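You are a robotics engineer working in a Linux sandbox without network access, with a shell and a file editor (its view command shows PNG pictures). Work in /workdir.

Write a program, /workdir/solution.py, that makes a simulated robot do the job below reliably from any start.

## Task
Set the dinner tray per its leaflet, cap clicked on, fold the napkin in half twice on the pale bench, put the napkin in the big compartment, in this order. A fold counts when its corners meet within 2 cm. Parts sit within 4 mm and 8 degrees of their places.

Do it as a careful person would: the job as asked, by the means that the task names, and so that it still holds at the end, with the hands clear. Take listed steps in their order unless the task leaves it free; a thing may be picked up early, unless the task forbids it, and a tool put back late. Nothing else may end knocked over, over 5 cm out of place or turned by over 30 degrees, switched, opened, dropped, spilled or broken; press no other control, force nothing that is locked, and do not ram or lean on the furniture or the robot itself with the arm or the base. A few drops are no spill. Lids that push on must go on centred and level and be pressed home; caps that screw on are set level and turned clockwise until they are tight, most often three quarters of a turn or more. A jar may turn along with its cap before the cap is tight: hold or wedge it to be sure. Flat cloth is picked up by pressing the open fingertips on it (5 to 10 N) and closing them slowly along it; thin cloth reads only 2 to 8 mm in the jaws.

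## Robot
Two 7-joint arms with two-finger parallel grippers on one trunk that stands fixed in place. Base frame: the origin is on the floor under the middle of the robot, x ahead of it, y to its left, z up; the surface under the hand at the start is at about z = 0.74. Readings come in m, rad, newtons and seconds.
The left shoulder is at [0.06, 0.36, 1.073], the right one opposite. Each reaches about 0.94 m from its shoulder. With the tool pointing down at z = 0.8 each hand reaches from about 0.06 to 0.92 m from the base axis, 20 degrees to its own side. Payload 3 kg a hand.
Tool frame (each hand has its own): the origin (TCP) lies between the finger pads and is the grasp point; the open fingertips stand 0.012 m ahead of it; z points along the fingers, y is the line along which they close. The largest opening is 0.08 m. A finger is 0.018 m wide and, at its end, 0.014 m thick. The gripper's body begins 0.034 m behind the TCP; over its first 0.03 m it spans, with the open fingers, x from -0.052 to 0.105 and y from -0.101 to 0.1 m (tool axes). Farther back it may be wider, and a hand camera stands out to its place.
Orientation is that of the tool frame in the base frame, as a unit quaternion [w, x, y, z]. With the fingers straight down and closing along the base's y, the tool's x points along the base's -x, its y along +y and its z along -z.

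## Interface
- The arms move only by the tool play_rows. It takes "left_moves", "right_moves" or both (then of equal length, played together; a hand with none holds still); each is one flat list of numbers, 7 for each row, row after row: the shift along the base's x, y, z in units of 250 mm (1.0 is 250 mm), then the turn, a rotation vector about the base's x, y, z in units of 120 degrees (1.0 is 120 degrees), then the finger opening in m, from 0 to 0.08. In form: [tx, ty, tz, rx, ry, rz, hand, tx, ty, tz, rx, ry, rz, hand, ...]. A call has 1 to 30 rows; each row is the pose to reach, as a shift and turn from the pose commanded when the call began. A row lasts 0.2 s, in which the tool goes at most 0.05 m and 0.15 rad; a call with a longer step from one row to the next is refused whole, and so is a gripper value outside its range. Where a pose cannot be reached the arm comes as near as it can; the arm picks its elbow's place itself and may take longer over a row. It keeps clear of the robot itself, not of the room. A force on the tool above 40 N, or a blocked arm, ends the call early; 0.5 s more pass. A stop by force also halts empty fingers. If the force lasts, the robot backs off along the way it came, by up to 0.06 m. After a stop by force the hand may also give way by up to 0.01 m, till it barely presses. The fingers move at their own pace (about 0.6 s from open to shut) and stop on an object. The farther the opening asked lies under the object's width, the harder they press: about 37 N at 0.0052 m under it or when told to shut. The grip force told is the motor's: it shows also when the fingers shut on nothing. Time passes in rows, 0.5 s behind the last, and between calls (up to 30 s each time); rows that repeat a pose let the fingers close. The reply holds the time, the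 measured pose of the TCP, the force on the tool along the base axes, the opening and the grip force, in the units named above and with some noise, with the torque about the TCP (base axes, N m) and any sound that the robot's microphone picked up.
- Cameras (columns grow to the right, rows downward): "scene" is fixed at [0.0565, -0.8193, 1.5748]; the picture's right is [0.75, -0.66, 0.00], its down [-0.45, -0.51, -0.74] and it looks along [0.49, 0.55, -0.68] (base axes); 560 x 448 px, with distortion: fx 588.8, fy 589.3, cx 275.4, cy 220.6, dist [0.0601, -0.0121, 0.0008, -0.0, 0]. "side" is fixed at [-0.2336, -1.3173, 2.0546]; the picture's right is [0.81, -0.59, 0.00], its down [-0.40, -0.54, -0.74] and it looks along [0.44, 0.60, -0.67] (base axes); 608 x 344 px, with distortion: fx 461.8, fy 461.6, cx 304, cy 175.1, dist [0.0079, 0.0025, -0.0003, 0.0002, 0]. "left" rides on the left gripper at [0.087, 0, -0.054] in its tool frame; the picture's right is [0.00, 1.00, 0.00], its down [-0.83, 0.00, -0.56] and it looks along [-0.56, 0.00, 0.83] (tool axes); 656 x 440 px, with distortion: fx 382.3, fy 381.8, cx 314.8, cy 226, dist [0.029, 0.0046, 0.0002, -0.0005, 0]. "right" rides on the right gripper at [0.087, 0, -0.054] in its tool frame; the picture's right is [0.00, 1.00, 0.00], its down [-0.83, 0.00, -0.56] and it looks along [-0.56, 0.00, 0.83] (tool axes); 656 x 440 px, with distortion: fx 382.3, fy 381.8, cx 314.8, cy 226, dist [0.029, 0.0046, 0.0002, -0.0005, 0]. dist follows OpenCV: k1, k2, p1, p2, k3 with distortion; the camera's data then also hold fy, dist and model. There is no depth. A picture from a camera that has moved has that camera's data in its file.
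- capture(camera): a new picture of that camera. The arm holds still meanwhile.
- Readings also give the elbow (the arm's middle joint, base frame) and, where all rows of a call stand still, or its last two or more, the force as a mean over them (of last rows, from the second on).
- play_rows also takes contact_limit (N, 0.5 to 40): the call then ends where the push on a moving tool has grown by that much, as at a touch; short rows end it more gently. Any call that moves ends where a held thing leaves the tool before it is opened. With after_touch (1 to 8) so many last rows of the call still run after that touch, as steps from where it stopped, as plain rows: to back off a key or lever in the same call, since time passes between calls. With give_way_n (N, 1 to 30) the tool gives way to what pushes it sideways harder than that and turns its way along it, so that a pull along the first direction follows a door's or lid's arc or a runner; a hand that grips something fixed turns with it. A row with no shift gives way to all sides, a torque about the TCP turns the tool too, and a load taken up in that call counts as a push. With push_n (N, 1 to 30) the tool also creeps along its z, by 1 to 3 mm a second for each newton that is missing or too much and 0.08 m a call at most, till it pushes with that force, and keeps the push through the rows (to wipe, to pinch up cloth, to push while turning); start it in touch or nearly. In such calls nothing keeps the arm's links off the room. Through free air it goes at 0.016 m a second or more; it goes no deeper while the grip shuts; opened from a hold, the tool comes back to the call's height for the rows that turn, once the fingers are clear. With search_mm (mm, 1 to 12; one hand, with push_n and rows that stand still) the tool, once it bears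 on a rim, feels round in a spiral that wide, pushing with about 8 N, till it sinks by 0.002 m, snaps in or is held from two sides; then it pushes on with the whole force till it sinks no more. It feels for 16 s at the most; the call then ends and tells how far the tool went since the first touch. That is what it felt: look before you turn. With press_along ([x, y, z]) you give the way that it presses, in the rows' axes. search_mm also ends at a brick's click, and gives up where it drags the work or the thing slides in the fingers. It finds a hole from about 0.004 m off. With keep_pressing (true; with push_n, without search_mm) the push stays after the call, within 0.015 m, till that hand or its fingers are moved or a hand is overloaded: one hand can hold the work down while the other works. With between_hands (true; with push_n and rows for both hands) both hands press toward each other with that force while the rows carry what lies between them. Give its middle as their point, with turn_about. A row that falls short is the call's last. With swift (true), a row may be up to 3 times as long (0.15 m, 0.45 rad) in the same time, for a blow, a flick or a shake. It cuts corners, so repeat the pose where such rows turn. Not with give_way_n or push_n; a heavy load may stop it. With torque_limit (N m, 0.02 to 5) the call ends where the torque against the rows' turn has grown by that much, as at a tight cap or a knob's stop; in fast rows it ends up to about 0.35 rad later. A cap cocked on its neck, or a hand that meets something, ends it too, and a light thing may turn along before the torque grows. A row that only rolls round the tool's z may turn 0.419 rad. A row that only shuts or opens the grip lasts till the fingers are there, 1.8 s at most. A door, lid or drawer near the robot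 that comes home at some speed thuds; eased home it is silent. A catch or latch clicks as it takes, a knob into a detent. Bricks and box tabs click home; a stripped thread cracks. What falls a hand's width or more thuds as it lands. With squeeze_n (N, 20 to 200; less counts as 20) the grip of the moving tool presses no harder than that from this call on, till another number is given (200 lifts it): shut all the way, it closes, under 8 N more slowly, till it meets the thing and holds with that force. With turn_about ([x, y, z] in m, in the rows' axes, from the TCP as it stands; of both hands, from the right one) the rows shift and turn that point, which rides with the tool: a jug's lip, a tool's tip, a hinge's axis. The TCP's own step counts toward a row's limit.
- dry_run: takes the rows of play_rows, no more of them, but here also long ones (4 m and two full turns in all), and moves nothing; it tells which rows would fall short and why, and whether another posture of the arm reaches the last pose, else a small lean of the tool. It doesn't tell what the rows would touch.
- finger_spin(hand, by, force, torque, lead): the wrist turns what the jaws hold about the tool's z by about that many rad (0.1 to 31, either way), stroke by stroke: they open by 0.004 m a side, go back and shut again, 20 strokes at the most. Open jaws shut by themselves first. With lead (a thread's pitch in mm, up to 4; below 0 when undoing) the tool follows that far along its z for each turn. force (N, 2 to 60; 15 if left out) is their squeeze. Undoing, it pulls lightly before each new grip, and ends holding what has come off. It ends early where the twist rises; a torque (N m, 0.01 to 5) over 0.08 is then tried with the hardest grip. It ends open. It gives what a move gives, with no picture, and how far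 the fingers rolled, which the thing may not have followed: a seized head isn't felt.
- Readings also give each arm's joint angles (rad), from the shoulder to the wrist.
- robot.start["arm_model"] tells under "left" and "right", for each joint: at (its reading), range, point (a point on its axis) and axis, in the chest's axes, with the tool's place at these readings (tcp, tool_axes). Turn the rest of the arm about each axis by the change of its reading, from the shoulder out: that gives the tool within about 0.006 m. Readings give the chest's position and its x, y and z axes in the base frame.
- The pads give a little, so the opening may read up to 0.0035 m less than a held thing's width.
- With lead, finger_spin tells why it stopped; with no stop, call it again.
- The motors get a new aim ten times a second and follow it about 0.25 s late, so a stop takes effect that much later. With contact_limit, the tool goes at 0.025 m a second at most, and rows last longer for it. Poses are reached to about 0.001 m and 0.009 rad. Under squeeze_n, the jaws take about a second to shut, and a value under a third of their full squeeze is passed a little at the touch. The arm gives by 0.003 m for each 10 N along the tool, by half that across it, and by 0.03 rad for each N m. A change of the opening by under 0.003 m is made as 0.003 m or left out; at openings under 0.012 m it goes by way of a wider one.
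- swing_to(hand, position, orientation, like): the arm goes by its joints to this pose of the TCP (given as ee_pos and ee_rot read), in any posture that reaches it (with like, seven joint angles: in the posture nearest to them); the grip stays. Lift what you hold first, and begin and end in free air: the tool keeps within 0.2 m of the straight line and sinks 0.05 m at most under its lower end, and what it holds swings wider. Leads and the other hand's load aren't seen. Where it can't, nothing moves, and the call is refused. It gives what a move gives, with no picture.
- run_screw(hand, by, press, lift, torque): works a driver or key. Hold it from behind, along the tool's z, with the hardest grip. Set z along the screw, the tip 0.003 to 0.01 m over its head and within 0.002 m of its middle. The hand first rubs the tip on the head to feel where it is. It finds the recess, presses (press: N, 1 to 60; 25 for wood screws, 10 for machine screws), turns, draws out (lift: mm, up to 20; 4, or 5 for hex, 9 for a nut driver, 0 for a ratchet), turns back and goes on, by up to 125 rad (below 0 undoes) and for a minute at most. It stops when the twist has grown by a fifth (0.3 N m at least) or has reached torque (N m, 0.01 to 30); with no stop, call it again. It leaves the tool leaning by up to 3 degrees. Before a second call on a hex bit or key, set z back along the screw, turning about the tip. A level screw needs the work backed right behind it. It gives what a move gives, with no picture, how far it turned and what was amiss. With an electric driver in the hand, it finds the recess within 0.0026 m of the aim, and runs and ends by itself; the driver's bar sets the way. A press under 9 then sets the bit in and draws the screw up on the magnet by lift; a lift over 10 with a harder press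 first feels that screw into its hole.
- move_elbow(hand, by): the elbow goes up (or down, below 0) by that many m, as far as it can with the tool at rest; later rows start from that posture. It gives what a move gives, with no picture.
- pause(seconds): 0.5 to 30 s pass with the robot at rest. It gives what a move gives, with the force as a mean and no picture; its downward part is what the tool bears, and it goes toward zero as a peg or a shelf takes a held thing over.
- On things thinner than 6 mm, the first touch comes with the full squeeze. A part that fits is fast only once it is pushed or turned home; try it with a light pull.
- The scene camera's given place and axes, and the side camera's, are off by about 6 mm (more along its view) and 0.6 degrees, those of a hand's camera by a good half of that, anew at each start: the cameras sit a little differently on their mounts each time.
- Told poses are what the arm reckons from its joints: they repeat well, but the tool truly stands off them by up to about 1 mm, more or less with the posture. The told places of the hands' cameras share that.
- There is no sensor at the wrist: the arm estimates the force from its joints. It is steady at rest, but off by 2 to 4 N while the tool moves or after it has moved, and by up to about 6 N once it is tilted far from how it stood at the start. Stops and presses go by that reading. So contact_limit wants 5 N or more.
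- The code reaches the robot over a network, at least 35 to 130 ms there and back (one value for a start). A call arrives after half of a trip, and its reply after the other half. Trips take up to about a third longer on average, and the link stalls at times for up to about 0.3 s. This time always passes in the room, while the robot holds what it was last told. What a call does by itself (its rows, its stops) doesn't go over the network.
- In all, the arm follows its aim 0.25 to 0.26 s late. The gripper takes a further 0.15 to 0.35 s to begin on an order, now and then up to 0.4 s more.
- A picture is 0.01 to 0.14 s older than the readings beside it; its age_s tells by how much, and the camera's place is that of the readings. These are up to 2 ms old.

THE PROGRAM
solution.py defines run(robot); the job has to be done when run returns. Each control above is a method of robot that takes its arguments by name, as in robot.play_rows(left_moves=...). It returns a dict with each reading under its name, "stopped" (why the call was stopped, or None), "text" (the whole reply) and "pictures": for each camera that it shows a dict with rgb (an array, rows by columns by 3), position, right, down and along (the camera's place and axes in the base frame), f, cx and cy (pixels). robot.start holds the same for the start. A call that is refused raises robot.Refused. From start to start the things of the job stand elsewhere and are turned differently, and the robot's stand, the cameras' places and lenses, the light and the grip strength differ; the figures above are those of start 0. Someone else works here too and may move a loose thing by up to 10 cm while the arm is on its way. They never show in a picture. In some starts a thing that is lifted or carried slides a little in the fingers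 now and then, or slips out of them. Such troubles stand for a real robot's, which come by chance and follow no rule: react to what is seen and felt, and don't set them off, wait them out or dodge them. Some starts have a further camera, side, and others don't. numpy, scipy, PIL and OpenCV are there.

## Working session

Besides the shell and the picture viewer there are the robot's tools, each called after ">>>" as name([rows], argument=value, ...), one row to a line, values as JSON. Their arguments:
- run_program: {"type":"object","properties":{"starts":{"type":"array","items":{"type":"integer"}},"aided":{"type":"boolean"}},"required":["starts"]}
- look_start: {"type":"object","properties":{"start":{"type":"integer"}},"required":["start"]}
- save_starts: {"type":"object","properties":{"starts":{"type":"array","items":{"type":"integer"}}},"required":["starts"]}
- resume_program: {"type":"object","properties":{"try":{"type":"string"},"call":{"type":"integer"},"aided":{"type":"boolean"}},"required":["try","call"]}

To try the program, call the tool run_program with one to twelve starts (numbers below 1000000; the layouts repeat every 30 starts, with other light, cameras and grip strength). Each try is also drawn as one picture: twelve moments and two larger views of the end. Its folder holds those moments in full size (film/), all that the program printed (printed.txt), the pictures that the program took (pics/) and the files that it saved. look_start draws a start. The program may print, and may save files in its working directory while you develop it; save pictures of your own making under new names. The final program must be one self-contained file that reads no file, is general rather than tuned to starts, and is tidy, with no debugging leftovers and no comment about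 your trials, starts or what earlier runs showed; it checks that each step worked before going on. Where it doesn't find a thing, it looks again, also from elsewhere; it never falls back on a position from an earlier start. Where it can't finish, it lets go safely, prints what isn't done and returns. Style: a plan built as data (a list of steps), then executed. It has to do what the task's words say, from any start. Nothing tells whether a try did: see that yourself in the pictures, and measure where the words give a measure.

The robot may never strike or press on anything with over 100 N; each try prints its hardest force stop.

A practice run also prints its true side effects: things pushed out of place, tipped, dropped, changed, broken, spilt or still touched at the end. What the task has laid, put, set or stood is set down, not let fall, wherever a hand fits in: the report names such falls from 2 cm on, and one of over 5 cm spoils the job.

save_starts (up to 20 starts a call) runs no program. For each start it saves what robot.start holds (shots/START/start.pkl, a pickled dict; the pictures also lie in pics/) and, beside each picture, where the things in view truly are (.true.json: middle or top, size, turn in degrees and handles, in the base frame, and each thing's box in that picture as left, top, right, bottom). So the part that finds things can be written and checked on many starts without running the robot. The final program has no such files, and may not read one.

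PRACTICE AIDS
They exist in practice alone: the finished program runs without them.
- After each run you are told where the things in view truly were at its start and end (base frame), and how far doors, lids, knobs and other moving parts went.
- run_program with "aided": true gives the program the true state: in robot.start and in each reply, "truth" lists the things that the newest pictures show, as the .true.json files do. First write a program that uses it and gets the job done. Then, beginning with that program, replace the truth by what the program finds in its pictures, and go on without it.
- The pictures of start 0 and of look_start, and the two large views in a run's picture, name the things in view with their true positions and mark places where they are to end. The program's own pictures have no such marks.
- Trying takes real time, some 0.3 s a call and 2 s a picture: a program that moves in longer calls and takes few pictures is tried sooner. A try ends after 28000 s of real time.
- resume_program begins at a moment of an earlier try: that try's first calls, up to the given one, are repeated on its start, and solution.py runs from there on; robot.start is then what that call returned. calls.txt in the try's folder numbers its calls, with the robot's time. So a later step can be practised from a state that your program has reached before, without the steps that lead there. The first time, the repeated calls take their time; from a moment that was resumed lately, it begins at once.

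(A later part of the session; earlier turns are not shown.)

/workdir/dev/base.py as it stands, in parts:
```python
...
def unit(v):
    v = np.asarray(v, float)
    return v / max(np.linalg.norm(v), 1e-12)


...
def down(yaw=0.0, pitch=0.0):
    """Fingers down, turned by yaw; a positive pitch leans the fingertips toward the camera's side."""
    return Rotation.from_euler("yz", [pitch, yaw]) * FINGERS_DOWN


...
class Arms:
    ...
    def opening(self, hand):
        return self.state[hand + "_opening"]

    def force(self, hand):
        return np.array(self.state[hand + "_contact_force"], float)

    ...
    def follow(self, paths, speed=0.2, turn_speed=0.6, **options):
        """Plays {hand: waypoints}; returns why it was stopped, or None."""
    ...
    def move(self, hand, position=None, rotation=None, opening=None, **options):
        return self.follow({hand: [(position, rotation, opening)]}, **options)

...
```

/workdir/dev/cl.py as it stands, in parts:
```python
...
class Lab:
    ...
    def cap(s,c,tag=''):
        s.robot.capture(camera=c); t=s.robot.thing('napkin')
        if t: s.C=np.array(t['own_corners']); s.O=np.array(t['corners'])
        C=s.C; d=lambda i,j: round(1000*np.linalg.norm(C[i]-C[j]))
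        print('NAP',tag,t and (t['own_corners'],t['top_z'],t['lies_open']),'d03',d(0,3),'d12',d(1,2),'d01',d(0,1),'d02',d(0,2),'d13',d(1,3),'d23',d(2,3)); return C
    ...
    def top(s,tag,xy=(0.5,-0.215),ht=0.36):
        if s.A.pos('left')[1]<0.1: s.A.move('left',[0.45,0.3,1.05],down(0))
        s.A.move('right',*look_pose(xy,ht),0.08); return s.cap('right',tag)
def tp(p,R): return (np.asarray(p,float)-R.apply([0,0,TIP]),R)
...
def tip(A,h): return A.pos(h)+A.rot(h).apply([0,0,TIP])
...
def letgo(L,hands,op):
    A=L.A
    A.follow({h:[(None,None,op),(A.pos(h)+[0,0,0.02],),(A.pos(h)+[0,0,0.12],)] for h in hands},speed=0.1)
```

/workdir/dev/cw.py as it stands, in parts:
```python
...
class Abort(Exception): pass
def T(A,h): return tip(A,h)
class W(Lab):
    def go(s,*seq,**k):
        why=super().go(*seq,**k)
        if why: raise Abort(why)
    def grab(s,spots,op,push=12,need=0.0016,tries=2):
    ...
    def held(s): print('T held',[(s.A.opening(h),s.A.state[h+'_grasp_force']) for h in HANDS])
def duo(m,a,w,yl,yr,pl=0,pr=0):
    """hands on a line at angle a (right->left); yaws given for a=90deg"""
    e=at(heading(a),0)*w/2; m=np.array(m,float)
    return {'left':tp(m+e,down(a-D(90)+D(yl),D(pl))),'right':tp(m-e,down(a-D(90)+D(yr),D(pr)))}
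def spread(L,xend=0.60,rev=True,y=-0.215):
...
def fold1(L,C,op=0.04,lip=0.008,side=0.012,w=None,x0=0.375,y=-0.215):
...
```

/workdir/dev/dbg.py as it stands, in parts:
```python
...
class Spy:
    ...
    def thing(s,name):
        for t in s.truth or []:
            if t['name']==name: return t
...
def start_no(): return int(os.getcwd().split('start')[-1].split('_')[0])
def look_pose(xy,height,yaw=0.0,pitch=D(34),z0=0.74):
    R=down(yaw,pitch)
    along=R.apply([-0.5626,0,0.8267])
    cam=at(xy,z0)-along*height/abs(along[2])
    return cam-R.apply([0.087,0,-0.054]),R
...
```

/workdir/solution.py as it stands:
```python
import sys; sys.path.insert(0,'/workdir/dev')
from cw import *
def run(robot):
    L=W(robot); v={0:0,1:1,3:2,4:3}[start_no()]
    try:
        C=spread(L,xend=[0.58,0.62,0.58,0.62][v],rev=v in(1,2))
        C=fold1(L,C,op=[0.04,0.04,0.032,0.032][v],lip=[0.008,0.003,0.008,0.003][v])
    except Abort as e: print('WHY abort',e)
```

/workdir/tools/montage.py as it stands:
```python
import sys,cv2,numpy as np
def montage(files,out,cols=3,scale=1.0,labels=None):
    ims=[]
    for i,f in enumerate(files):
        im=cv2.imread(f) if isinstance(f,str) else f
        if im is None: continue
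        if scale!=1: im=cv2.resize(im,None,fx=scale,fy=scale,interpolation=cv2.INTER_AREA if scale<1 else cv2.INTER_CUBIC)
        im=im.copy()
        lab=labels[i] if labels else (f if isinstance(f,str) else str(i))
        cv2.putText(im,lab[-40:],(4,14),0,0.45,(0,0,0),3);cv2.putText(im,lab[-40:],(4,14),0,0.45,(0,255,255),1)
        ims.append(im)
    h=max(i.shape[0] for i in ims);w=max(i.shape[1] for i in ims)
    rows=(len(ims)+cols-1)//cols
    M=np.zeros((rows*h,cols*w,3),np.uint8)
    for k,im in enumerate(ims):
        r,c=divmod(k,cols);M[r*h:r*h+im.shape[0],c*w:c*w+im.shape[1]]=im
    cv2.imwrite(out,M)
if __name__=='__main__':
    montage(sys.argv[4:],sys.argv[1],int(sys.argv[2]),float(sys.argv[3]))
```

View /workdir/view/a.png

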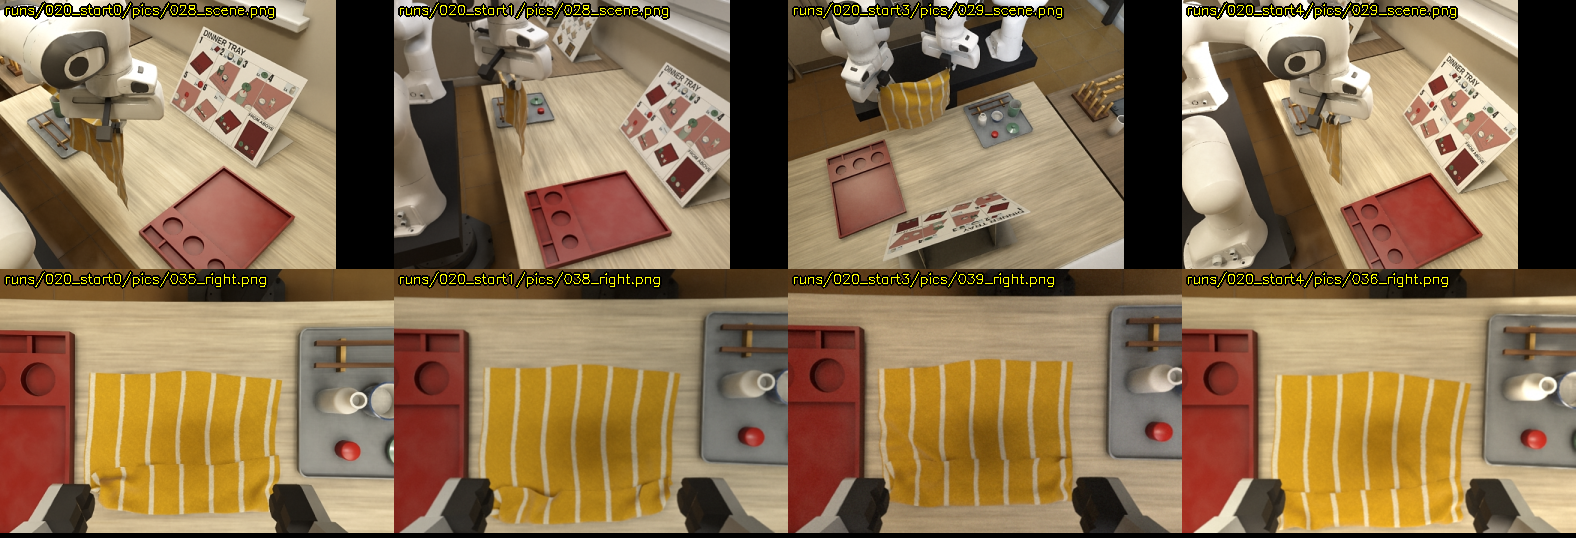

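```bash
cd /workdir; grep -A12 "NAP laid" runs/020_start3/log.txt | cut -c1-420; grep -B8 -m1 "GRIP" runs/020_start3/log.txt | cut -c1-300; cat runs/010_start0/solution.py
```

```text
NAP laid ([[0.569, -0.065, 0.742], [0.568, -0.367, 0.746], [0.415, -0.38, 0.741], [0.402, -0.065, 0.741]], 0.763, 0.72) d03 167 d12 154 d01 302 d02 351 d13 345 d23 315
  #30 play_rows {} rt=3.0 t=64.8 | l[14] [0.4269, -0.0764, 0.9311] F[-2.0, 0.4, 0.7] o=0.0318 g=0.1 | r[14] [0.4381, -0.3663, 0.9328] F[0.7, 2.9, 0.7] o=0.0323 g=0.1
  #31 play_rows {} rt=1.6 t=66.4 | l[5] [0.4261, -0.0756, 0.778] F[0.0, -0.4, 1.3] o=0.0318 g=0.1 | r[5] [0.4386, -0.3669, 0.7762] F[-0.6, 1.1, -0.2] o=0.0323 g=0.0
  #32 play_rows {} rt=2.2 t=67.4 | l[2] [0.4268, -0.0756, 0.7586] F[-1.4, -0.6, 1.6] o=0.0318 g=0.1 | r[2] [0.4387, -0.3675, 0.7588] F[0.2, 1.2, 1.7] o=0.0323 g=0.1
  #33 play_rows {'push_n': 12, 'press_along': [0, 0, -1]} rt=5.6 t=69.0 | l[5] [0.4278, -0.0764, 0.7533] F[-2.8, 1.4, 11.6] o=0.0317 g=0.0 | r[5] [0.4388, -0.367, 0.7537] F[1.6, 0.0, 2.4] o=0.0323 g=0.1
  #34 play_rows {'push_n': 12, 'press_along': [0, 0, -1]} rt=4.8 t=70.1 | l[2] [0.428, -0.0769, 0.7537] F[-1.7, -2.1, 2.8] o=0.0128 g=2.7 | r[2] [0.4395, -0.3673, 0.7536] F[-0.5, 1.9, 23.8] o=0.013 g=2.7 || stops so far: 1, the hardest at 40 N / stopped in row 1 (right hand): the force on the tool passed its limit at 40 N (the readings are from after the stop); the commanded pose is now the measured one
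GRIP stopped in row 1 (right hand): the force on the tool passed its limit at 40 N (the readings are from after the stop); the commanded pose is now the measured one [('left', 0.0128, 2.7, array([ 0.428 , -0.0769,  0.7417])), ('right', 0.013, 2.7, array([ 0.4396, -0.3673,  0.7416]))]
  #35 play_rows {} rt=3.9 t=71.1 | l[1] [0.4263, -0.076, 0.7592] F[-0.4, -0.9, 0.2] o=0.0014 g=41.2 | r[1] [0.438, -0.3669, 0.7594] F[1.8, 1.5, -1.8] o=0.0 g=29.3 || stops so far: 1, the hardest at 40 N
  #36 play_rows {} rt=3.6 t=72.5 | l[2] [0.4267, -0.0754, 0.7772] F[-0.6, -0.2, 0.2] o=0.0324 g=0.1 | r[2] [0.4392, -0.3666, 0.7776] F[2.3, 3.1, -1.1] o=0.032 g=0.2 || stops so far: 1, the hardest at 40 N
  #37 play_rows {} rt=2.1 t=73.4 | l[2] [0.4266, -0.0764, 0.7594] F[-1.7, 0.3, 0.4] o=0.0324 g=0.0 | r[2] [0.4381, -0.3667, 0.7586] F[1.4, 0.8, 1.1] o=0.032 g=0.0 || stops so far: 1, the hardest at 40 N
  #38 play_rows {'push_n': 12, 'press_along': [0, 0, -1]} rt=6.2 t=75.0 | l[5] [0.427, -0.0779, 0.7534] F[-2.6, -0.1, 13.0] o=0.0324 g=0.0 | r[5] [0.4388, -0.3672, 0.7534] F[-2.4, 0.3, 25.4] o=0.0322 g=0.0 || stops so far: 1, the hardest at 40 N
  #39 play_rows {'push_n': 12, 'press_along': [0, 0, -1]} rt=26.5 t=80.8 | l[2] [0.4277, -0.0784, 0.7534] F[-0.2, -0.8, 11.4] o=0.0014 g=41.0 | r[2] [0.4385, -0.3676, 0.7536] F[-5.5, -0.9, 31.6] o=0.002 g=40.7 || stops so far: 1, the hardest at 40 N
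GRIP None [('left', 0.0014, 41.0, array([ 0.4277, -0.0784,  0.7414])), ('right', 0.002, 40.7, array([ 0.4385, -0.3676,  0.7416]))]
  #1 play_rows {} rt=2.1 t=2.3 | l[8] [0.5493, 0.4999, 1.0499] F[-1.3, -2.4, 1.5] o=0.08 g=0.1
  #2 capture {'camera': 'left'} rt=1.3
NAP heap ([[0.613, 0.327, 0.741], [0.594, 0.187, 0.741], [0.751, 0.199, 0.741], [0.734, 0.344, 0.741]], 0.804, 0.25) d03 122 d12 157 d01 141 d02 188 d13 210 d23 146
  #3 play_rows {} rt=1.6 t=4.7 | r[8] [0.4998, -0.0003, 1.0003] F[2.6, 0.5, -0.8] o=0.04 g=0.0
  #4 play_rows {} rt=1.6 t=7.1 | r[9] [0.6078, 0.2013, 0.7778] F[-0.1, 2.0, 0.3] o=0.04 g=0.0
  #5 play_rows {} rt=2.0 t=8.0 | r[2] [0.6084, 0.2011, 0.7579] F[0.7, 2.1, 0.8] o=0.04 g=0.1
  #6 play_rows {'push_n': 12, 'press_along': [0, 0, -1]} rt=4.1 t=9.6 | r[5] [0.6094, 0.202, 0.7536] F[-1.7, -0.3, 13.3] o=0.04 g=0.1
  #7 play_rows {'push_n': 12, 'press_along': [0, 0, -1]} rt=4.6 t=11.2 | r[2] [0.6092, 0.203, 0.7534] F[-2.8, 2.7, 12.6] o=0.0019 g=41.3
GRIP None [('right', 0.0019, 41.3, array([0.6093, 0.2031, 0.7414]))]
import sys; sys.path.insert(0,'/workdir/dev')
from dbg import *
def run(robot):
    quiet(); robot=Spy(robot); A=Arms(robot); h='right'
    rec=[]
    def cap(tag,c=h):
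        r=robot.capture(camera=c); rec.append((tag,c,r['pictures'][c],r['truth'],{k:v for k,v in r.items() if k not in('pictures','truth')}))
        pickle.dump(rec,open('rec.pkl','wb')); return r
    def where(n): return np.array(robot.thing(n)['centre'])
    off=np.array(robot.thing('big compartment')['top'])-[0.576,-0.525,0.745]
    T=np.array([0.521,-0.525])+off[:2]
    A.move('left',[0.45,0.45,1.08],down(0))
    A.move(h,*look_pose([0.55,-0.45],0.45)); cap('survey_tray')
    for yaw,pit,ht in [(0,25,0.30),(90,15,0.26),(-70,15,0.26)]:
        if yaw<0: A.move(h,A.pos(h),down(D(10),D(15)))
        A.move(h,*look_pose(T+[-0.03,0],ht,D(yaw),D(pit))); cap('tray')
    A.move(h,*look_pose([0.55,-0.15],0.45)); cap('survey_mid')
    A.move(h,*look_pose([0.48,0.05],0.36,D(40),D(20))); cap('survey_parts')
    W={'cup':T+[-0.093,0.075],'dish':T+[-0.093,0],'flask':T+[-0.093,-0.075]}
    jobs=[('tea cup',0.055,0.08,90,W['cup'],0.745,90),('dipping dish',0.0265,0.08,-45,W['dish'],0.745,90),('tea cup lid',0.030,0.04,30,W['cup'],0.811,0),
      ('vinegar flask',0.043,0.07,45,W['flask'],0.745,90),('flask cap',0.015,0.06,45,W['flask'],0.803,90),('walnut chopstick',0.0145,0.02,90,T+[-0.142,0],0.7545,90),('walnut chopstick',0.0145,0.02,90,T+[-0.154,0],0.7545,90)]
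    for name,gz,op,yaw,goal,gfoot,yaw2 in jobs:
      for attempt in range(2):
        print('JOB',name)
        def find():
            c=[t for t in robot.truth if t['name']==name and t['centre'][1]>T[1]+0.13]
            return min(c,key=lambda t:-t['centre'][0]) if c else None
        A.move(h,*look_pose([0.48,0.05],0.30,D(40),D(20)),op); cap('parts')
        t=find()
        if t is None: print('gone'); break
        if 'chop' in name: yaw=t['yaw']+180
        if 'dish' in name: yaw=50
        p=at(t['centre'],t['foot_top_z'][0]+gz)
        A.move(h,p+[0,0,0.07],down(D(yaw)),op); cap('hover '+name)
        t2=find()
        if t2 and np.linalg.norm(np.array(t2['centre'])-t['centre'])>0.003:
            print('MOVED',t,t2); t=t2; p=at(t['centre'],t['foot_top_z'][0]+gz)
            if 'chop' in name: yaw=t['yaw']+180
            A.move(h,p+[0,0,0.07],down(D(yaw)),op)
        A.move(h,p,speed=0.1); cap('around '+name); print(find())
        A.follow({h:[(None,None,0)]*2},squeeze_n=40)
        q=at(goal,gfoot+gz)
        z=max(0.835+gz,q[2]+0.02)
        why=A.follow({h:[(at(p,z),),(at(q,z),down(D(yaw2)))]})
        cap('held '+name); print([t for t in robot.truth if t['name']==name])
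        if why: print('WHY',why); A.move(h,A.pos(h)+[0,0,0.03],None,op); continue
        A.move(h,q+[0,0,0.02],speed=0.1); A.move(h,q+[0,0,0.018])
        cap('preplace '+name)
        if 'cap' in name:
            A.move(h,q-[0,0,0.02],speed=0.025,contact_limit=6)
            A.follow({h:[(None,)]*8},push_n=25)
        elif 'chop' in name and goal[0]<T[0]-0.15:
            A.move(h,q+[0,0,0.0045],speed=0.025,contact_limit=6)
        else: A.move(h,q-[0,0,0.005],speed=0.025,contact_limit=6)
        A.move(h,None,None,min(op,A.opening(h)+0.015))
        A.shift(h,[0,0,0.07]); cap('placed '+name); print([t for t in robot.truth if t['name']==name])
        break
    A.move(h,*look_pose(T+[-0.05,0],0.3,0,D(30)),0.08); cap('end')
```

```bash
cd /workdir; cat >> dev/cw.py <<'E'
def grab2(s,spots,op,sink=0.004,need=0.0016,tries=2):
    A=s.A
    A.follow({h:[tp(at(xy,0.80),R)+(op,),tp(at(xy,0.765),R)] for h,(xy,R) in spots.items()})
    todo=dict(spots)
    for k in range(tries):
        A.follow({h:[tp(at(xy,0.748),R),tp(at(xy,0.7415-sink),R)]+[(None,)]*2 for h,(xy,R) in todo.items()},speed=0.06)
        f0=[A.force(h)[2] for h in todo]
        why=A.follow({h:[(None,None,0)]*2 for h in todo})
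        print('GRIP',why,f0,[(h,A.opening(h),A.state[h+'_grasp_force'],A.force(h)[2],tip(A,h).round(4)) for h in todo])
        A.follow({h:[(A.pos(h)+[0,0,sink+0.007],)] for h in todo},speed=0.06)
        todo={h:v for h,v in todo.items() if not need<=A.opening(h)<0.012}
        if not todo: return
        A.follow({h:[(None,None,op),tp(at(xy,0.765),R)] for h,(xy,R) in todo.items()})
    raise Abort('pinch')
W.grab=grab2
def tray(L):
    A=L.A; robot=L.robot; h='right'; vb=robot.verbose; robot.verbose=False
    A.follow({'left':[([0.45,0.45,1.08],down(0))],h:[look_pose([0.48,0.05],0.30,D(40),D(20))]})
    T0=np.array([0.521,-0.525])+(0.05 if start_no()%30==20 else 0)
    Wl={'cup':T0+[-0.093,0.075],'dish':T0+[-0.093,0],'flask':T0+[-0.093,-0.075]}
    jobs=[('tea cup',0.055,0.08,90,Wl['cup'],0.745,90),('dipping dish',0.0265,0.08,50,Wl['dish'],0.745,90),('tea cup lid',0.030,0.04,30,Wl['cup'],0.811,0),
      ('vinegar flask',0.043,0.07,45,Wl['flask'],0.745,90),('flask cap',0.015,0.06,45,Wl['flask'],0.803,90)]
    for name,gz,op,yaw,goal,gfoot,yaw2 in jobs:
        A.move(h,*look_pose([0.48,0.05],0.30,D(40),D(20)),op); robot.capture(camera=h); t=robot.thing(name)
        p=at(t['centre'],t['foot_top_z'][0]+gz)
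        A.move(h,p+[0,0,0.09],down(D(yaw)),op); A.move(h,p,speed=0.1)
        A.follow({h:[(None,None,0)]*2},squeeze_n=40)
        q=at(goal,gfoot+gz); z=0.865+gz
        A.follow({h:[(at(p,z),),(at(q,z),down(D(yaw2))),(q+[0,0,0.02],)]})
        A.move(h,q-[0,0,0.02 if 'cap' in name else 0.005],speed=0.025,contact_limit=6)
        if 'cap' in name: A.follow({h:[(None,)]*8},push_n=25)
        A.follow({h:[(None,None,min(op,A.opening(h)+0.015)),(A.pos(h)+[0,0,0.1],)]},squeeze_n=200)
    robot.verbose=vb; print('T tray done at call',robot.n)
def fold2(L,C,var,op=0.055,lip=0.008,side=0.012):
    A=L.A; O=L.O
    l=np.argsort(-C[:,1])[:2]; free=[i for i in range(4) if i not in l]
    near=C[l,:2].mean(0); far=O[np.argmax(O[:,0]+O[:,1]),:2]
    e=unit(far-near); n=np.array([e[1],-e[0]]); a=math.atan2(e[1],e[0]); ic=op/2+lip
    pn=near+side*e+ic*n; pf=far-side*e+ic*n; w=np.linalg.norm(pf-pn); m=(pn+pf)/2; print('w2',w,near,far)
    flip=var in('y180','far')
    if flip: a+=D(180)
    Q=lambda x,y,z,a=D(90),w=w: duo([x,y,z],a,w,-90,90,-15,-15)
    L.go(Q(0.5,-0.1,0.95,D(90),0.4),Q(m[0],m[1],0.87,(a+D(90))/2,0.3),Q(m[0],m[1],0.82,a,0.18))
    sp={'left':(pf if not flip else pn,down(a-D(180),D(-15))),'right':(pn if not flip else pf,down(a,D(-15)))}
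    L.grab(sp,op,need=0.003)
    L.cap('left','pinched2'); L.cap('right')
    L.go(Q(*m,0.78,a),Q(m[0],m[1]-0.10,0.90,a),Q(m[0],m[1]-0.10,1.05,a),speed=0.12)
    if var[0]=='y': p0=np.array([m[0],-0.06]); d=np.array([0,-1.]); b=a
    elif var=='far': p0=np.array([0.60,-0.24]); d=np.array([-1.,0]); b=D(90)
    else: p0=np.array([0.37,-0.24]); d=np.array([1.,0]); b=D(90)
    S=lambda t,z: Q(*(p0+t*d),z,b)
    L.go(S(0,1.05)); L.held(); L.cap('scene','hang2')
    L.go(S(0,1.015),S(0.18,0.85),speed=0.1)
    L.go(S(0.155,0.865),S(0.10,0.815),speed=0.1)
    L.cap('left'); C=L.cap('right','before2')
    side_dir=np.array([d[1],-d[0]])   # from the crease side toward the corner stack is -side_dir
    t=C[free,:2].mean(0)+(lip+0.004)*d-side_dir*(side+w/2)
    L.go(Q(*t,0.755,b),speed=0.08)
    L.cap('left'); L.cap('right','down2'); print('tips',T(A,'left'),T(A,'right'))
    letgo(L,HANDS,op+0.01)
    L.go(Q(0.5,-0.15,0.95,(b+D(90))/2,0.3),Q(0.5,-0.1,1.0,D(90),0.5))
    return L.top('fold2',(0.48,-0.22),0.3)
E
cat > solution.py <<'E'
import sys; sys.path.insert(0,'/workdir/dev')
from cw import *
def run(robot):
    L=W(robot); v={0:0,1:1,3:2,4:3}[start_no()]
    try:
        tray(L)
        C=spread(L,xend=[0.58,0.62,0.58,0.62][v],rev=False)
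        print('T laid at call',L.robot.n)
        C=fold1(L,C,op=[0.04,0.04,0.04,0.034][v],lip=[0.008,0.003,0.008,0.005][v],x0=0.345)
        print('T fold1 at call',L.robot.n)
        C=fold2(L,C,['y0','y180','far','near'][v])
    except Abort as e: print('WHY abort',e)
E
python3 - <<'E'
import numpy as np
# side_dir check: strip trails along d=(0,-1); corner stack is near (-x), crease side +x
d=np.array([0,-1.]); print(np.array([d[1],-d[0]]))
E
```

```text
[-1. -0.]
```

>>> run_program(starts=[0,1,3,4], aided=true)

```text
start 0: the program ran to its end; ended at 187 s after 92 calls; force stops 1, the hardest at 40 N; side effects: none; picture: runs/021_start0/film.png
truly, at the start (base frame, m): tea cup middle [0.459, 0.168, 0.78], turned -90.0 degrees; dipping dish middle [0.459, 0.086, 0.757], turned -90.0 degrees; vinegar flask middle [0.459, 0.01, 0.779], turned -90.0 degrees; tea cup lid middle [0.537, 0.128, 0.758], turned -90.0 degrees; walnut chopstick middle [0.37, 0.088, 0.759], turned -90.0 degrees; walnut chopstick middle [0.404, 0.088, 0.759], turned -90.0 degrees; flask cap middle [0.537, 0.038, 0.754], turned -90.0 degrees; napkin middle [0.672, 0.264, 0.757], its own corners [[0.613, 0.327, 0.741], [0.594, 0.187, 0.741], [0.751, 0.198, 0.741], [0.734, 0.344, 0.741]], 25% lying open; pale bench top [0.696, -0.25, 0.74], turned -90.0 degrees; big compartment top [0.576, -0.525, 0.745], turned -90.0 degrees; bamboo peg middle [0.597, 0.525, 0.791], turned -90.0 degrees; bamboo peg middle [0.553, 0.525, 0.791], turned -90.0 degrees; bamboo peg middle [0.509, 0.525, 0.791], turned -90.0 degrees; chopstick cup middle [0.686, 0.548, 0.79], turned -90.0 degrees; bamboo peg middle [0.597, 0.57, 0.791], turned -90.0 degrees; bamboo peg middle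 [0.465, 0.525, 0.791], turned -90.0 degrees
truly, at the end (base frame, m): tea cup middle [0.428, -0.45, 0.781], turned -90.0 degrees; dipping dish middle [0.428, -0.525, 0.758], turned -50.0 degrees; vinegar flask middle [0.452, 0.107, 0.779], turned -96.0 degrees; tea cup lid middle [0.428, -0.45, 0.825], turned -120.0 degrees; walnut chopstick middle [0.37, 0.088, 0.759], turned -90.0 degrees; walnut chopstick middle [0.404, 0.088, 0.759], turned -90.0 degrees; flask cap middle [0.424, -0.6, 0.755], turned -45.0 degrees; napkin middle [0.408, -0.214, 0.743], its own corners [[0.343, -0.054, 0.741], [0.34, -0.362, 0.741], [0.35, -0.369, 0.741], [0.372, -0.055, 0.742]], 46% lying open; pale bench top [0.696, -0.25, 0.74], turned -90.0 degrees; big compartment top [0.575, -0.525, 0.745], turned -90.0 degrees; grey prep tray middle [0.462, 0.088, 0.748], turned -90.0 degrees; dinner tray middle [0.52, -0.525, 0.748], turned -90.0 degrees; dinner tray leaflet middle [0.873, -0.265, 0.873], turned -94.0 degrees

start 1: the program ran to its end; ended at 173 s after 77 calls; force stops 2, the hardest at 40 N; side effects: none; picture: runs/021_start1/film.png
truly, at the start (base frame, m): tea cup middle [0.444, 0.179, 0.78], turned -92.0 degrees; dipping dish middle [0.441, 0.097, 0.757], turned -92.0 degrees; vinegar flask middle [0.439, 0.021, 0.779], turned -92.0 degrees; tea cup lid middle [0.52, 0.137, 0.758], turned -92.0 degrees; walnut chopstick middle [0.352, 0.102, 0.759], turned -92.0 degrees; walnut chopstick middle [0.386, 0.101, 0.759], turned -92.0 degrees; flask cap middle [0.518, 0.047, 0.754], turned -92.0 degrees; napkin middle [0.672, 0.264, 0.757], its own corners [[0.613, 0.327, 0.741], [0.594, 0.187, 0.741], [0.751, 0.198, 0.741],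 [0.734, 0.344, 0.741]], 25% lying open; pale bench top [0.696, -0.25, 0.74], turned -90.0 degrees; big compartment top [0.576, -0.525, 0.745], turned -90.0 degrees; grey prep tray middle [0.444, 0.099, 0.748], turned -92.0 degrees; bamboo peg middle [0.553, 0.525, 0.791], turned -90.0 degrees; bamboo peg middle [0.597, 0.525, 0.791], turned -90.0 degrees; bamboo peg middle [0.509, 0.525, 0.791], turned -90.0 degrees; bamboo peg middle [0.465, 0.525, 0.791], turned -90.0 degrees; dinner tray leaflet middle [0.876, -0.372, 0.873], turned -92.0 degrees
truly, at the end (base frame, m): tea cup middle [0.429, -0.449, 0.781], turned -92.0 degrees; dipping dish middle [0.428, -0.525, 0.758], turned -52.0 degrees; vinegar flask middle [0.428, -0.6, 0.78], turned -48.0 degrees; tea cup lid middle [0.429, -0.449, 0.825], turned -123.0 degrees; walnut chopstick middle [0.352, 0.102, 0.759], turned -92.0 degrees; walnut chopstick middle [0.386, 0.101, 0.759], turned -92.0 degrees; flask cap middle [0.428, -0.6, 0.816], turned -47.0 degrees; napkin middle [0.578, -0.232, 0.745], its own corners [[0.583, -0.064, 0.741], [0.635, -0.363, 0.757], [0.476, -0.4, 0.741], [0.434, -0.096, 0.741]], 68% lying open; pale bench top [0.696, -0.25, 0.74], turned -90.0 degrees; big compartment top [0.576, -0.525, 0.745], turned -90.0 degrees; dinner tray middle [0.521, -0.525, 0.748], turned -90.0 degrees; grey prep tray middle [0.444, 0.099, 0.748], turned -92.0 degrees; dinner tray leaflet middle [0.876, -0.372, 0.873], turned -92.0 degrees

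start 3: the program ran to its end; ended at 211 s after 99 calls; force stops 1, the hardest at 40 N; side effects: dn napkin is still touched; picture: runs/021_start3/film.png
truly, at the start (base frame, m): tea cup middle [0.434, 0.193, 0.78], turned -90.0 degrees; dipping dish middle [0.434, 0.111, 0.757], turned -90.0 degrees; vinegar flask middle [0.433, 0.035, 0.779], turned -90.0 degrees; tea cup lid middle [0.512, 0.152, 0.758], turned -90.0 degrees; walnut chopstick middle [0.345, 0.113, 0.759], turned -90.0 degrees; walnut chopstick middle [0.379, 0.113, 0.759], turned -90.0 degrees; flask cap middle [0.511, 0.062, 0.754], turned -90.0 degrees; napkin middle [0.672, 0.265, 0.757], its own corners [[0.613, 0.327, 0.741], [0.594, 0.187, 0.741], [0.751, 0.199, 0.741], [0.734, 0.344, 0.741]], 25% lying open; pale bench top [0.696, -0.25, 0.74], turned -90.0 degrees; big compartment top [0.576, -0.525, 0.745], turned -90.0 degrees; dinner tray leaflet middle [0.826, -0.26, 0.873], turned -95.0 degrees; grey prep tray middle [0.437, 0.113, 0.748], turned -90.0 degrees; bamboo peg middle [0.509, 0.525, 0.791], turned -90.0 degrees; bamboo peg middle [0.553, 0.525, 0.791], turned -90.0 degrees; bamboo peg middle [0.465, 0.525, 0.791], turned -90.0 degrees; bamboo peg middle [0.597, 0.525, 0.791], turned -90.0 degrees
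truly, at the end (base frame, m): tea cup middle [0.428, -0.45, 0.781], turned -90.0 degrees; dipping dish middle [0.428, -0.525, 0.758], turned -50.0 degrees; vinegar flask middle [0.429, -0.6, 0.78], turned -45.0 degrees; tea cup lid middle [0.428, -0.45, 0.825], turned -121.0 degrees; walnut chopstick middle [0.345, 0.113, 0.759], turned -90.0 degrees; walnut chopstick middle [0.379, 0.113, 0.759], turned -90.0 degrees; flask cap middle [0.429, -0.6, 0.816], turned -45.0 degrees; napkin middle [0.417, -0.208, 0.861], its own corners [[0.355, -0.164, 0.928], [0.359, -0.252, 0.741], [0.366, -0.242, 0.742], [0.391, -0.175, 0.945]], 16% lying open; pale bench top [0.696, -0.25, 0.74], turned -90.0 degrees; big compartment top [0.576, -0.525, 0.745], turned -90.0 degrees; grey prep tray middle [0.437, 0.113, 0.748], turned -90.0 degrees; dinner tray leaflet middle [0.826, -0.26, 0.873], turned -95.0 degrees; dinner tray middle [0.521, -0.525, 0.748], turned -90.0 degrees

start 4: the program ran to its end; ended at 176 s after 77 calls; force stops 2, the hardest at 40 N; side effects: none; picture: runs/021_start4/film.png
truly, at the start (base frame, m): tea cup middle [0.45, 0.169, 0.78], turned -92.0 degrees; dipping dish middle [0.447, 0.087, 0.757], turned -92.0 degrees; vinegar flask middle [0.444, 0.012, 0.779], turned -92.0 degrees; tea cup lid middle [0.526, 0.127, 0.758], turned -92.0 degrees; walnut chopstick middle [0.358, 0.093, 0.759], turned -92.0 degrees; walnut chopstick middle [0.392, 0.091, 0.759], turned -92.0 degrees; flask cap middle [0.523, 0.037, 0.754], turned -92.0 degrees; napkin middle [0.672, 0.264, 0.757], its own corners [[0.613, 0.327, 0.741], [0.594, 0.187, 0.741], [0.751, 0.198, 0.741], [0.734, 0.344, 0.741]], 25% lying open; pale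 bench top [0.696, -0.25, 0.74], turned -90.0 degrees; big compartment top [0.576, -0.525, 0.745], turned -90.0 degrees; grey prep tray middle [0.45, 0.089, 0.748], turned -92.0 degrees; dinner tray leaflet middle [0.847, -0.306, 0.873], turned -97.0 degrees; dinner tray middle [0.521, -0.525, 0.748], turned -90.0 degrees; bamboo peg middle [0.509, 0.525, 0.791], turned -90.0 degrees; bamboo peg middle [0.465, 0.525, 0.791], turned -90.0 degrees; bamboo peg middle [0.553, 0.525, 0.791], turned -90.0 degrees
truly, at the end (base frame, m): tea cup middle [0.429, -0.45, 0.781], turned -92.0 degrees; dipping dish middle [0.428, -0.525, 0.758], turned -52.0 degrees; vinegar flask middle [0.427, -0.601, 0.78], turned -48.0 degrees; tea cup lid middle [0.429, -0.45, 0.825], turned -122.0 degrees; walnut chopstick middle [0.358, 0.093, 0.759], turned -92.0 degrees; walnut chopstick middle [0.392, 0.091, 0.759], turned -92.0 degrees; flask cap middle [0.427, -0.601, 0.816], turned -48.0 degrees; napkin middle [0.56, -0.221, 0.743], its own corners [[0.583, -0.065, 0.742], [0.6, -0.368, 0.748], [0.424, -0.376, 0.741], [0.431, -0.06, 0.741]], 74% lying open; pale bench top [0.696, -0.25, 0.74], turned -90.0 degrees; big compartment top [0.576, -0.525, 0.745], turned -90.0 degrees; grey prep tray middle [0.45, 0.089, 0.748], turned -92.0 degrees; dinner tray middle [0.521, -0.525, 0.748], turned -90.0 degrees; dinner tray leaflet middle [0.847, -0.306, 0.873], turned -97.0 degrees
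```

```bash
cd /workdir; cat > tools/nap.sh <<'E'
#!/bin/bash
# nap.sh from-regex dirs...
f=$1; shift
for d in "$@"; do echo == $d; sed -n "/$f/,\$p" runs/$d/log.txt | grep -E "^NAP|^GRIP|^WHY|^w|^tips|^T " | grep -v "NAP  " | sed 's/array//g; s/np.float64//g; s/0\.\([0-9]\)/.\1/g; s/, /,/g; s/the force on the tool passed its limit at 40 N (the readings are from after the stop); the commanded pose is now the measured one/40N/; s/[()]//g' | cut -c1-220; done
E
tools/nap.sh "tray done" 021_start0 021_start1 021_start3 021_start4
```

```text
== 021_start0
T tray done at call 42
NAP heap [[.613,.327,.741],[.594,.187,.741],[.751,.198,.741],[.734,.344,.741]],.804,.25 d03 122 d12 157 d01 141 d02 189 d13 210 d23 147
GRIP None [7.2] ['right',.0021,36.7,6.3,[.6084,.2021,.7419]]
NAP drawn [[.56,.325,.741],[.654,.037,.746],[.772,.205,.741],[.753,.344,.741]],.803,.44 d03 194 d12 205 d01 303 d02 244 d13 323 d23 140
GRIP None [9.9,8.6] ['left',.0018,36.7,9.7,[.5792,.3143,.7421],'right',.0018,37.0,8.0,[.6627,.0557,.7417]]
w0 .2771070954406562
T held [.0018,37.4,.0018,37.4]
NAP hangA [[.324,-.065,1.065],[.345,-.355,1.083],[.369,-.368,.814],[.348,-.076,.819]],1.084,.16 d03 247 d12 270 d01 291 d02 396 d13 384 d23 293
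NAP laid [[.549,-.064,.741],[.571,-.369,.748],[.406,-.368,.741],[.432,-.052,.741]],.769,.67 d03 118 d12 165 d01 306 d02 336 d13 346 d23 317
T laid at call 67
GRIP None [-.6,1.3] ['left',.0,.2,-.9,[ .4581,-.067 , .7416],'right',.0021,37.1,.8,[ .4354,-.3578, .7421]]
GRIP None [7.1] ['left',.0018,37.6,8.9,[ .459 ,-.0672, .7413]]
NAP pinched1 [[.53,-.063,.741],[.549,-.369,.748],[.423,-.369,.741],[.445,-.055,.741]],.77,.59 d03 85 d12 126 d01 307 d02 324 d13 331 d23 315
w0 .2925155085909832
T held [.0018,37.5,.0021,37.2]
NAP hang1 [[.354,-.055,.792],[.34,-.366,.795],[.337,-.374,1.046],[.339,-.058,1.044]],1.074,.12 d03 252 d12 251 d01 311 d02 408 d13 396 d23 316
NAP before1 [[.352,-.057,.741],[.349,-.365,.748],[.437,-.374,.8],[.439,-.059,.799]],.829,.49 d03 105 d12 103 d01 308 d02 333 d13 323 d23 315
NAP down1 [[.344,-.053,.741],[.339,-.356,.741],[.353,-.367,.741],[.374,-.055,.741]],.766,.45 d03 30 d12 18 d01 303 d02 314 d13 303 d23 313
tips [ .3646 -.064   .7519] [ .3603 -.3589  .7521]
NAP fold1 [[.343,-.054,.741],[.34,-.362,.741],[.35,-.369,.741],[.372,-.055,.742]],.759,.46 d03 29 d12 12 d01 308 d02 315 d13 309 d23 315
T fold1 at call 91
w2 .09952530105205167 [ .3575 -.0545] [ .481 -.057]
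WHY fell short
WHY abort fell short
== 021_start1
T tray done at call 42
NAP heap [[.613,.327,.741],[.594,.187,.741],[.751,.198,.741],[.734,.344,.741]],.804,.25 d03 122 d12 157 d01 141 d02 189 d13 210 d23 147
GRIP None [8.2] ['right',.0022,9.8,6.8,[.6098,.2022,.7414]]
NAP drawn [[.533,.299,.741],[.681,.04,.741],[.769,.202,.741],[.751,.342,.741]],.803,.44 d03 222 d12 184 d01 298 d02 255 d13 310 d23 141
GRIP None [13.1,7.4] ['left',.0018,39.1,11.5,[.5536,.2927,.7422],'right',.0022,39.2,7.3,[.6866,.0592,.7418]]
w0 .2710528081019435
T held [.0018,38.6,.0022,39.6]
NAP hangA [[.334,-.058,1.056],[.358,-.343,1.083],[.368,-.398,.871],[.369,-.093,.82]],1.093,.18 d03 241 d12 219 d01 287 d02 389 d13 363 d23 309
NAP laid [[.598,-.068,.741],[.636,-.362,.758],[.478,-.4,.741],[.448,-.09,.741]],.779,.65 d03 152 d12 163 d01 297 d02 353 d13 331 d23 311
T laid at call 67
GRIP None [2.1,-1.6] ['left',.0,.3,.4,[ .4722,-.1006, .7421],'right',.0,.0,-1.6,[ .4998,-.386 , .7421]]
GRIP None [4.7,2.0] ['left',.0,31.3,1.5,[ .4716,-.1002, .742 ],'right',.0004,.2,.9,[ .5013,-.3855, .742 ]]
WHY abort pinch
== 021_start3
T tray done at call 42
NAP heap [[.613,.327,.741],[.594,.187,.741],[.751,.199,.741],[.734,.344,.741]],.804,.25 d03 122 d12 157 d01 141 d02 188 d13 210 d23 146
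GRIP None [6.5] ['right',.002,41.5,7.0,[.6078,.2016,.7415]]
NAP drawn [[.534,.311,.741],[.655,.038,.746],[.771,.207,.741],[.754,.342,.741]],.804,.48 d03 222 d12 205 d01 299 d02 259 d13 320 d23 136
GRIP None [13.3,8.1] ['left',.0026,8.6,12.8,[.554 ,.3025,.7417],'right',.0019,4.6,8.1,[.662 ,.0577,.7415]]
w0 .27133812689666925
T held [.0022,6.8,.0019,4.3]
NAP hangA [[.334,-.059,1.055],[.338,-.362,1.079],[.368,-.372,.815],[.303,-.089,.822]],1.085,.16 d03 237 d12 266 d01 304 d02 396 d13 377 d23 290
NAP laid [[.572,-.06,.742],[.562,-.364,.744],[.407,-.373,.741],[.4,-.057,.741]],.76,.74 d03 172 d12 155 d01 304 d02 354 d13 347 d23 316
T laid at call 67
GRIP None [2.3,2.3] ['left',.0022,6.3,1.1,[ .4291,-.0686, .742 ],'right',.0019,4.5,3.7,[ .4357,-.3598, .7426]]
NAP pinched1 [[.552,-.057,.742],[.544,-.366,.743],[.425,-.375,.742],[.417,-.06,.741]],.765,.68 d03 135 d12 119 d01 309 d02 342 d13 331 d23 315
w0 .2914061053614267
T held [.0022,6.5,.0019,4.4]
NAP hang1 [[.361,-.055,.794],[.351,-.369,.789],[.336,-.378,1.048],[.338,-.06,1.045]],1.073,.09 d03 252 d12 260 d01 314 d02 412 d13 401 d23 318
NAP before1 [[.352,-.051,.741],[.349,-.368,.742],[.435,-.377,.803],[.437,-.06,.801]],.829,.51 d03 104 d12 106 d01 317 d02 342 d13 326 d23 317
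NAP down1 [[.35,-.051,.741],[.353,-.371,.74],[.355,-.362,.741],[.375,-.056,.742]],.764,.44 d03 26 d12 9 d01 320 d02 311 d13 316 d23 307
tips [ .3637 -.0623  .7519] [ .3612 -.3568  .7513]
NAP fold1 [[.348,-.051,.741],[.351,-.372,.741],[.354,-.363,.742],[.374,-.056,.742]],.765,.45 d03 26 d12 10 d01 321 d02 312 d13 317 d23 308
T fold1 at call 87
w2 .09908228954646567 [ .361  -.0535] [ .484 -.058]
GRIP None [15.5,19.1] ['left',.0052,5.5,13.7,[ .3721,-.092 , .7445],'right',.0038,15.0,2.0,[ .4724,-.0922, .7438]]
GRIP None [18.3] ['left',.0062,32.3,16.6,[ .3719,-.0914, .7444]]
NAP pinched2 [[.356,-.059,.741],[.354,-.339,.742],[.36,-.321,.742],[.394,-.075,.746]],.776,.38 d03 42 d12 19 d01 280 d02 262 d13 267 d23 248
WHY fell short
WHY abort fell short
== 021_start4
T tray done at call 42
NAP heap [[.613,.327,.741],[.594,.187,.741],[.751,.198,.741],[.734,.344,.741]],.804,.25 d03 122 d12 157 d01 141 d02 189 d13 210 d23 147
GRIP None [6.0] ['right',.0018,43.0,6.6,[.6093,.2016,.7415]]
NAP drawn [[.544,.318,.741],[.66,.035,.751],[.768,.204,.741],[.751,.342,.741]],.805,.46 d03 208 d12 201 d01 306 d02 251 d13 320 d23 139
GRIP None [11.5,7.6] ['left',.0025,9.5,1.7,[.5642,.3078,.7421],'right',.0018,43.3,6.9,[.6682,.0548,.7418]]
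w0 .2781950691808032
T held [.0023,7.4,.0018,43.1]
NAP hangA [[.326,-.064,1.065],[.338,-.364,1.074],[.368,-.372,.821],[.375,-.066,.817]],1.09,.16 d03 253 d12 255 d01 300 d02 395 d13 395 d23 306
NAP laid [[.588,-.065,.742],[.604,-.366,.748],[.425,-.376,.741],[.434,-.058,.741]],.774,.74 d03 154 d12 179 d01 301 d02 351 d13 352 d23 318
T laid at call 67
GRIP None [1.1,-.8] ['left',.0,33.7,-.6,[ .4561,-.0702, .742 ],'right',.0,33.7,-1.3,[ .448 ,-.3644, .7421]]
GRIP None [1.2,.1] ['left',.0,.0,.1,[ .4567,-.0714, .7419],'right',.0,33.5,-.2,[ .4489,-.3655, .7421]]
WHY abort pinch
```

```bash
cd /workdir; grep -A9 "T laid" runs/021_start4/log.txt | cut -c1-400; grep -B3 "WHY fell" runs/021_start0/log.txt runs/021_start3/log.txt| cut -c1-520;  python3 tools/montage.py view/a.png 4 0.6 $(for s in 0 3; do ls runs/021_start$s/pics/*.png | grep -E "0(79|8[0-9]|9[0-9])_" ; done) ; ls runs/021_start3/pics runs/021_start0/pics | tr '\n' ' '
```

```text
T laid at call 67
  #68 play_rows {} rt=3.3 t=157.6 | l[14] [0.4554, -0.071, 0.9321] F[1.5, 0.9, 0.3] o=0.0343 g=0.1 | r[14] [0.448, -0.3659, 0.9315] F[0.7, 1.0, -0.2] o=0.0338 g=0.0
  #69 play_rows {} rt=4.1 t=159.3 | l[5] [0.4556, -0.0703, 0.7766] F[-0.3, 0.2, 1.3] o=0.0343 g=0.1 | r[5] [0.4472, -0.3638, 0.778] F[0.8, 1.5, 0.4] o=0.0338 g=0.2
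  #70 play_rows {} rt=2.6 t=160.7 | l[5] [0.4563, -0.0702, 0.7538] F[-0.1, 0.0, 1.1] o=0.0343 g=0.0 | r[5] [0.4481, -0.3643, 0.754] F[0.8, -0.5, -0.8] o=0.0338 g=0.2 || stops so far: 1, the hardest at 40 N / stopped in row 4 (right hand): the force on the tool passed its limit at 40 N (the readings are from after the stop); the commanded pose is now the measured one
  #71 play_rows {} rt=7.0 t=163.3 | l[2] [0.4561, -0.0702, 0.754] F[0.3, -0.2, -0.6] o=0.0 g=33.7 | r[2] [0.448, -0.3644, 0.7541] F[0.5, -1.3, -1.3] o=0.0 g=33.7 || stops so far: 1, the hardest at 40 N
GRIP None [np.float64(1.1), np.float64(-0.8)] [('left', 0.0, 33.7, np.float64(-0.6), array([ 0.4561, -0.0702,  0.742 ])), ('right', 0.0, 33.7, np.float64(-1.3), array([ 0.448 , -0.3644,  0.7421]))]
  #72 play_rows {} rt=2.3 t=164.2 | l[1] [0.456, -0.0699, 0.7646] F[1.0, 0.3, -0.9] o=0.0 g=32.9 | r[1] [0.448, -0.3647, 0.7643] F[0.2, 0.0, -0.3] o=0.0 g=33.2 || stops so far: 1, the hardest at 40 N
  #73 play_rows {} rt=1.3 t=165.8 | l[2] [0.4556, -0.0706, 0.777] F[-0.2, -0.2, -0.6] o=0.034 g=0.1 | r[2] [0.447, -0.3645, 0.777] F[0.3, 0.3, 0.2] o=0.034 g=0.0 || stops so far: 1, the hardest at 40 N
  #74 play_rows {} rt=2.7 t=167.2 | l[5] [0.457, -0.0714, 0.7538] F[-0.1, 0.0, 1.2] o=0.034 g=0.0 | r[5] [0.449, -0.3654, 0.754] F[-1.1, -1.4, 0.1] o=0.034 g=0.2 || stops so far: 2, the hardest at 40 N / stopped in row 5 (right hand): the force on the tool passed its limit at 40 N (the readings are from after the stop); the commanded pose is now the measured one
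  #75 play_rows {} rt=16.0 t=173.1 | l[2] [0.4567, -0.0714, 0.7539] F[0.2, -0.2, 0.1] o=0.0 g=0.0 | r[2] [0.4489, -0.3655, 0.7541] F[-1.1, -1.2, -0.2] o=0.0 g=33.5 || stops so far: 2, the hardest at 40 N
runs/021_start0/log.txt-T fold1 at call 91
runs/021_start0/log.txt-w2 0.09952530105205167 [ 0.3575 -0.0545] [ 0.481 -0.057]
runs/021_start0/log.txt-  #92 play_rows {} rt=4.7 t=187.1 | l[29] [0.5285, 0.0157, 0.8809] F[-0.5, -1.1, -0.8] o=0.0501 g=0.0 | r[29] [0.3229, -0.2058, 0.8867] F[-0.9, -0.3, -0.1] o=0.0801 g=0.2 || right hand SHORT: row 22 (row 22: joint 4 at its end (1 is at the shoulder); short by 0.017 m and 0.052 rad) / stops so far: 1, the hardest at 40 N
runs/021_start0/log.txt:WHY fell short
--
runs/021_start3/log.txt-  #98 capture {'camera': 'right'} rt=1.5
runs/021_start3/log.txt-NAP  ([[0.356, -0.059, 0.741], [0.354, -0.339, 0.742], [0.36, -0.321, 0.742], [0.394, -0.075, 0.746]], 0.776, 0.38) d03 42 d12 19 d01 280 d02 262 d13 267 d23 248
runs/021_start3/log.txt-  #99 play_rows {} rt=14.0 t=210.5 | l[16] [0.3686, -0.1895, 0.9635] F[-1.1, -0.9, 0.4] o=0.0031 g=41.1 | r[16] [0.4736, -0.1935, 0.9763] F[0.4, 0.9, -0.1] o=0.0035 g=13.5 || left hand SHORT: row 12 (row 12: the arm would meet the other arm; short by 0.012 m and 0.0 rad) / stops so far: 1, the hardest at 40 N
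runs/021_start3/log.txt:WHY fell short
runs/021_start0/pics: 000_left.json 000_left.png 000_right.json 000_right.png 000_scene.json 000_scene.png 000_side.json 000_side.png 003_right.json 003_right.png 014_right.json 014_right.png 024_right.json 024_right.png 034_right.json 034_right.png 044_right.json 044_right.png 055_left.json 055_left.png 071_left.json 071_left.png 079_scene.json 079_scene.png 085_right.json 085_right.png 097_left.json 097_left.png 098_right.json 098_right.png 101_scene.json 101_scene.png 104_left.json 104_left.png 105_right.json 105_right.png 107_left.json 107_left.png 108_right.json 108_right.png 113_right.json 113_right.png  runs/021_start3/pics: 000_left.json 000_left.png 000_right.json 000_right.png 000_scene.json 000_scene.png 000_side.json 000_side.png 003_right.json 003_right.png 014_right.json 014_right.png 025_right.json 025_right.png 035_right.json 035_right.png 045_right.json 045_right.png 056_left.json 056_left.png 072_left.json 072_left.png 080_scene.json 080_scene.png 086_right.json 086_right.png 094_left.json 094_left.png 095_right.json 095_right.png 097_scene.json 097_scene.png 100_left.json 100_left.png 101_right.json 101_right.png 104_left.json 104_left.png 105_right.json 105_right.png 110_right.json 110_right.png 122_left.json 122_left.png 123_right.json 123_right.png 
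```

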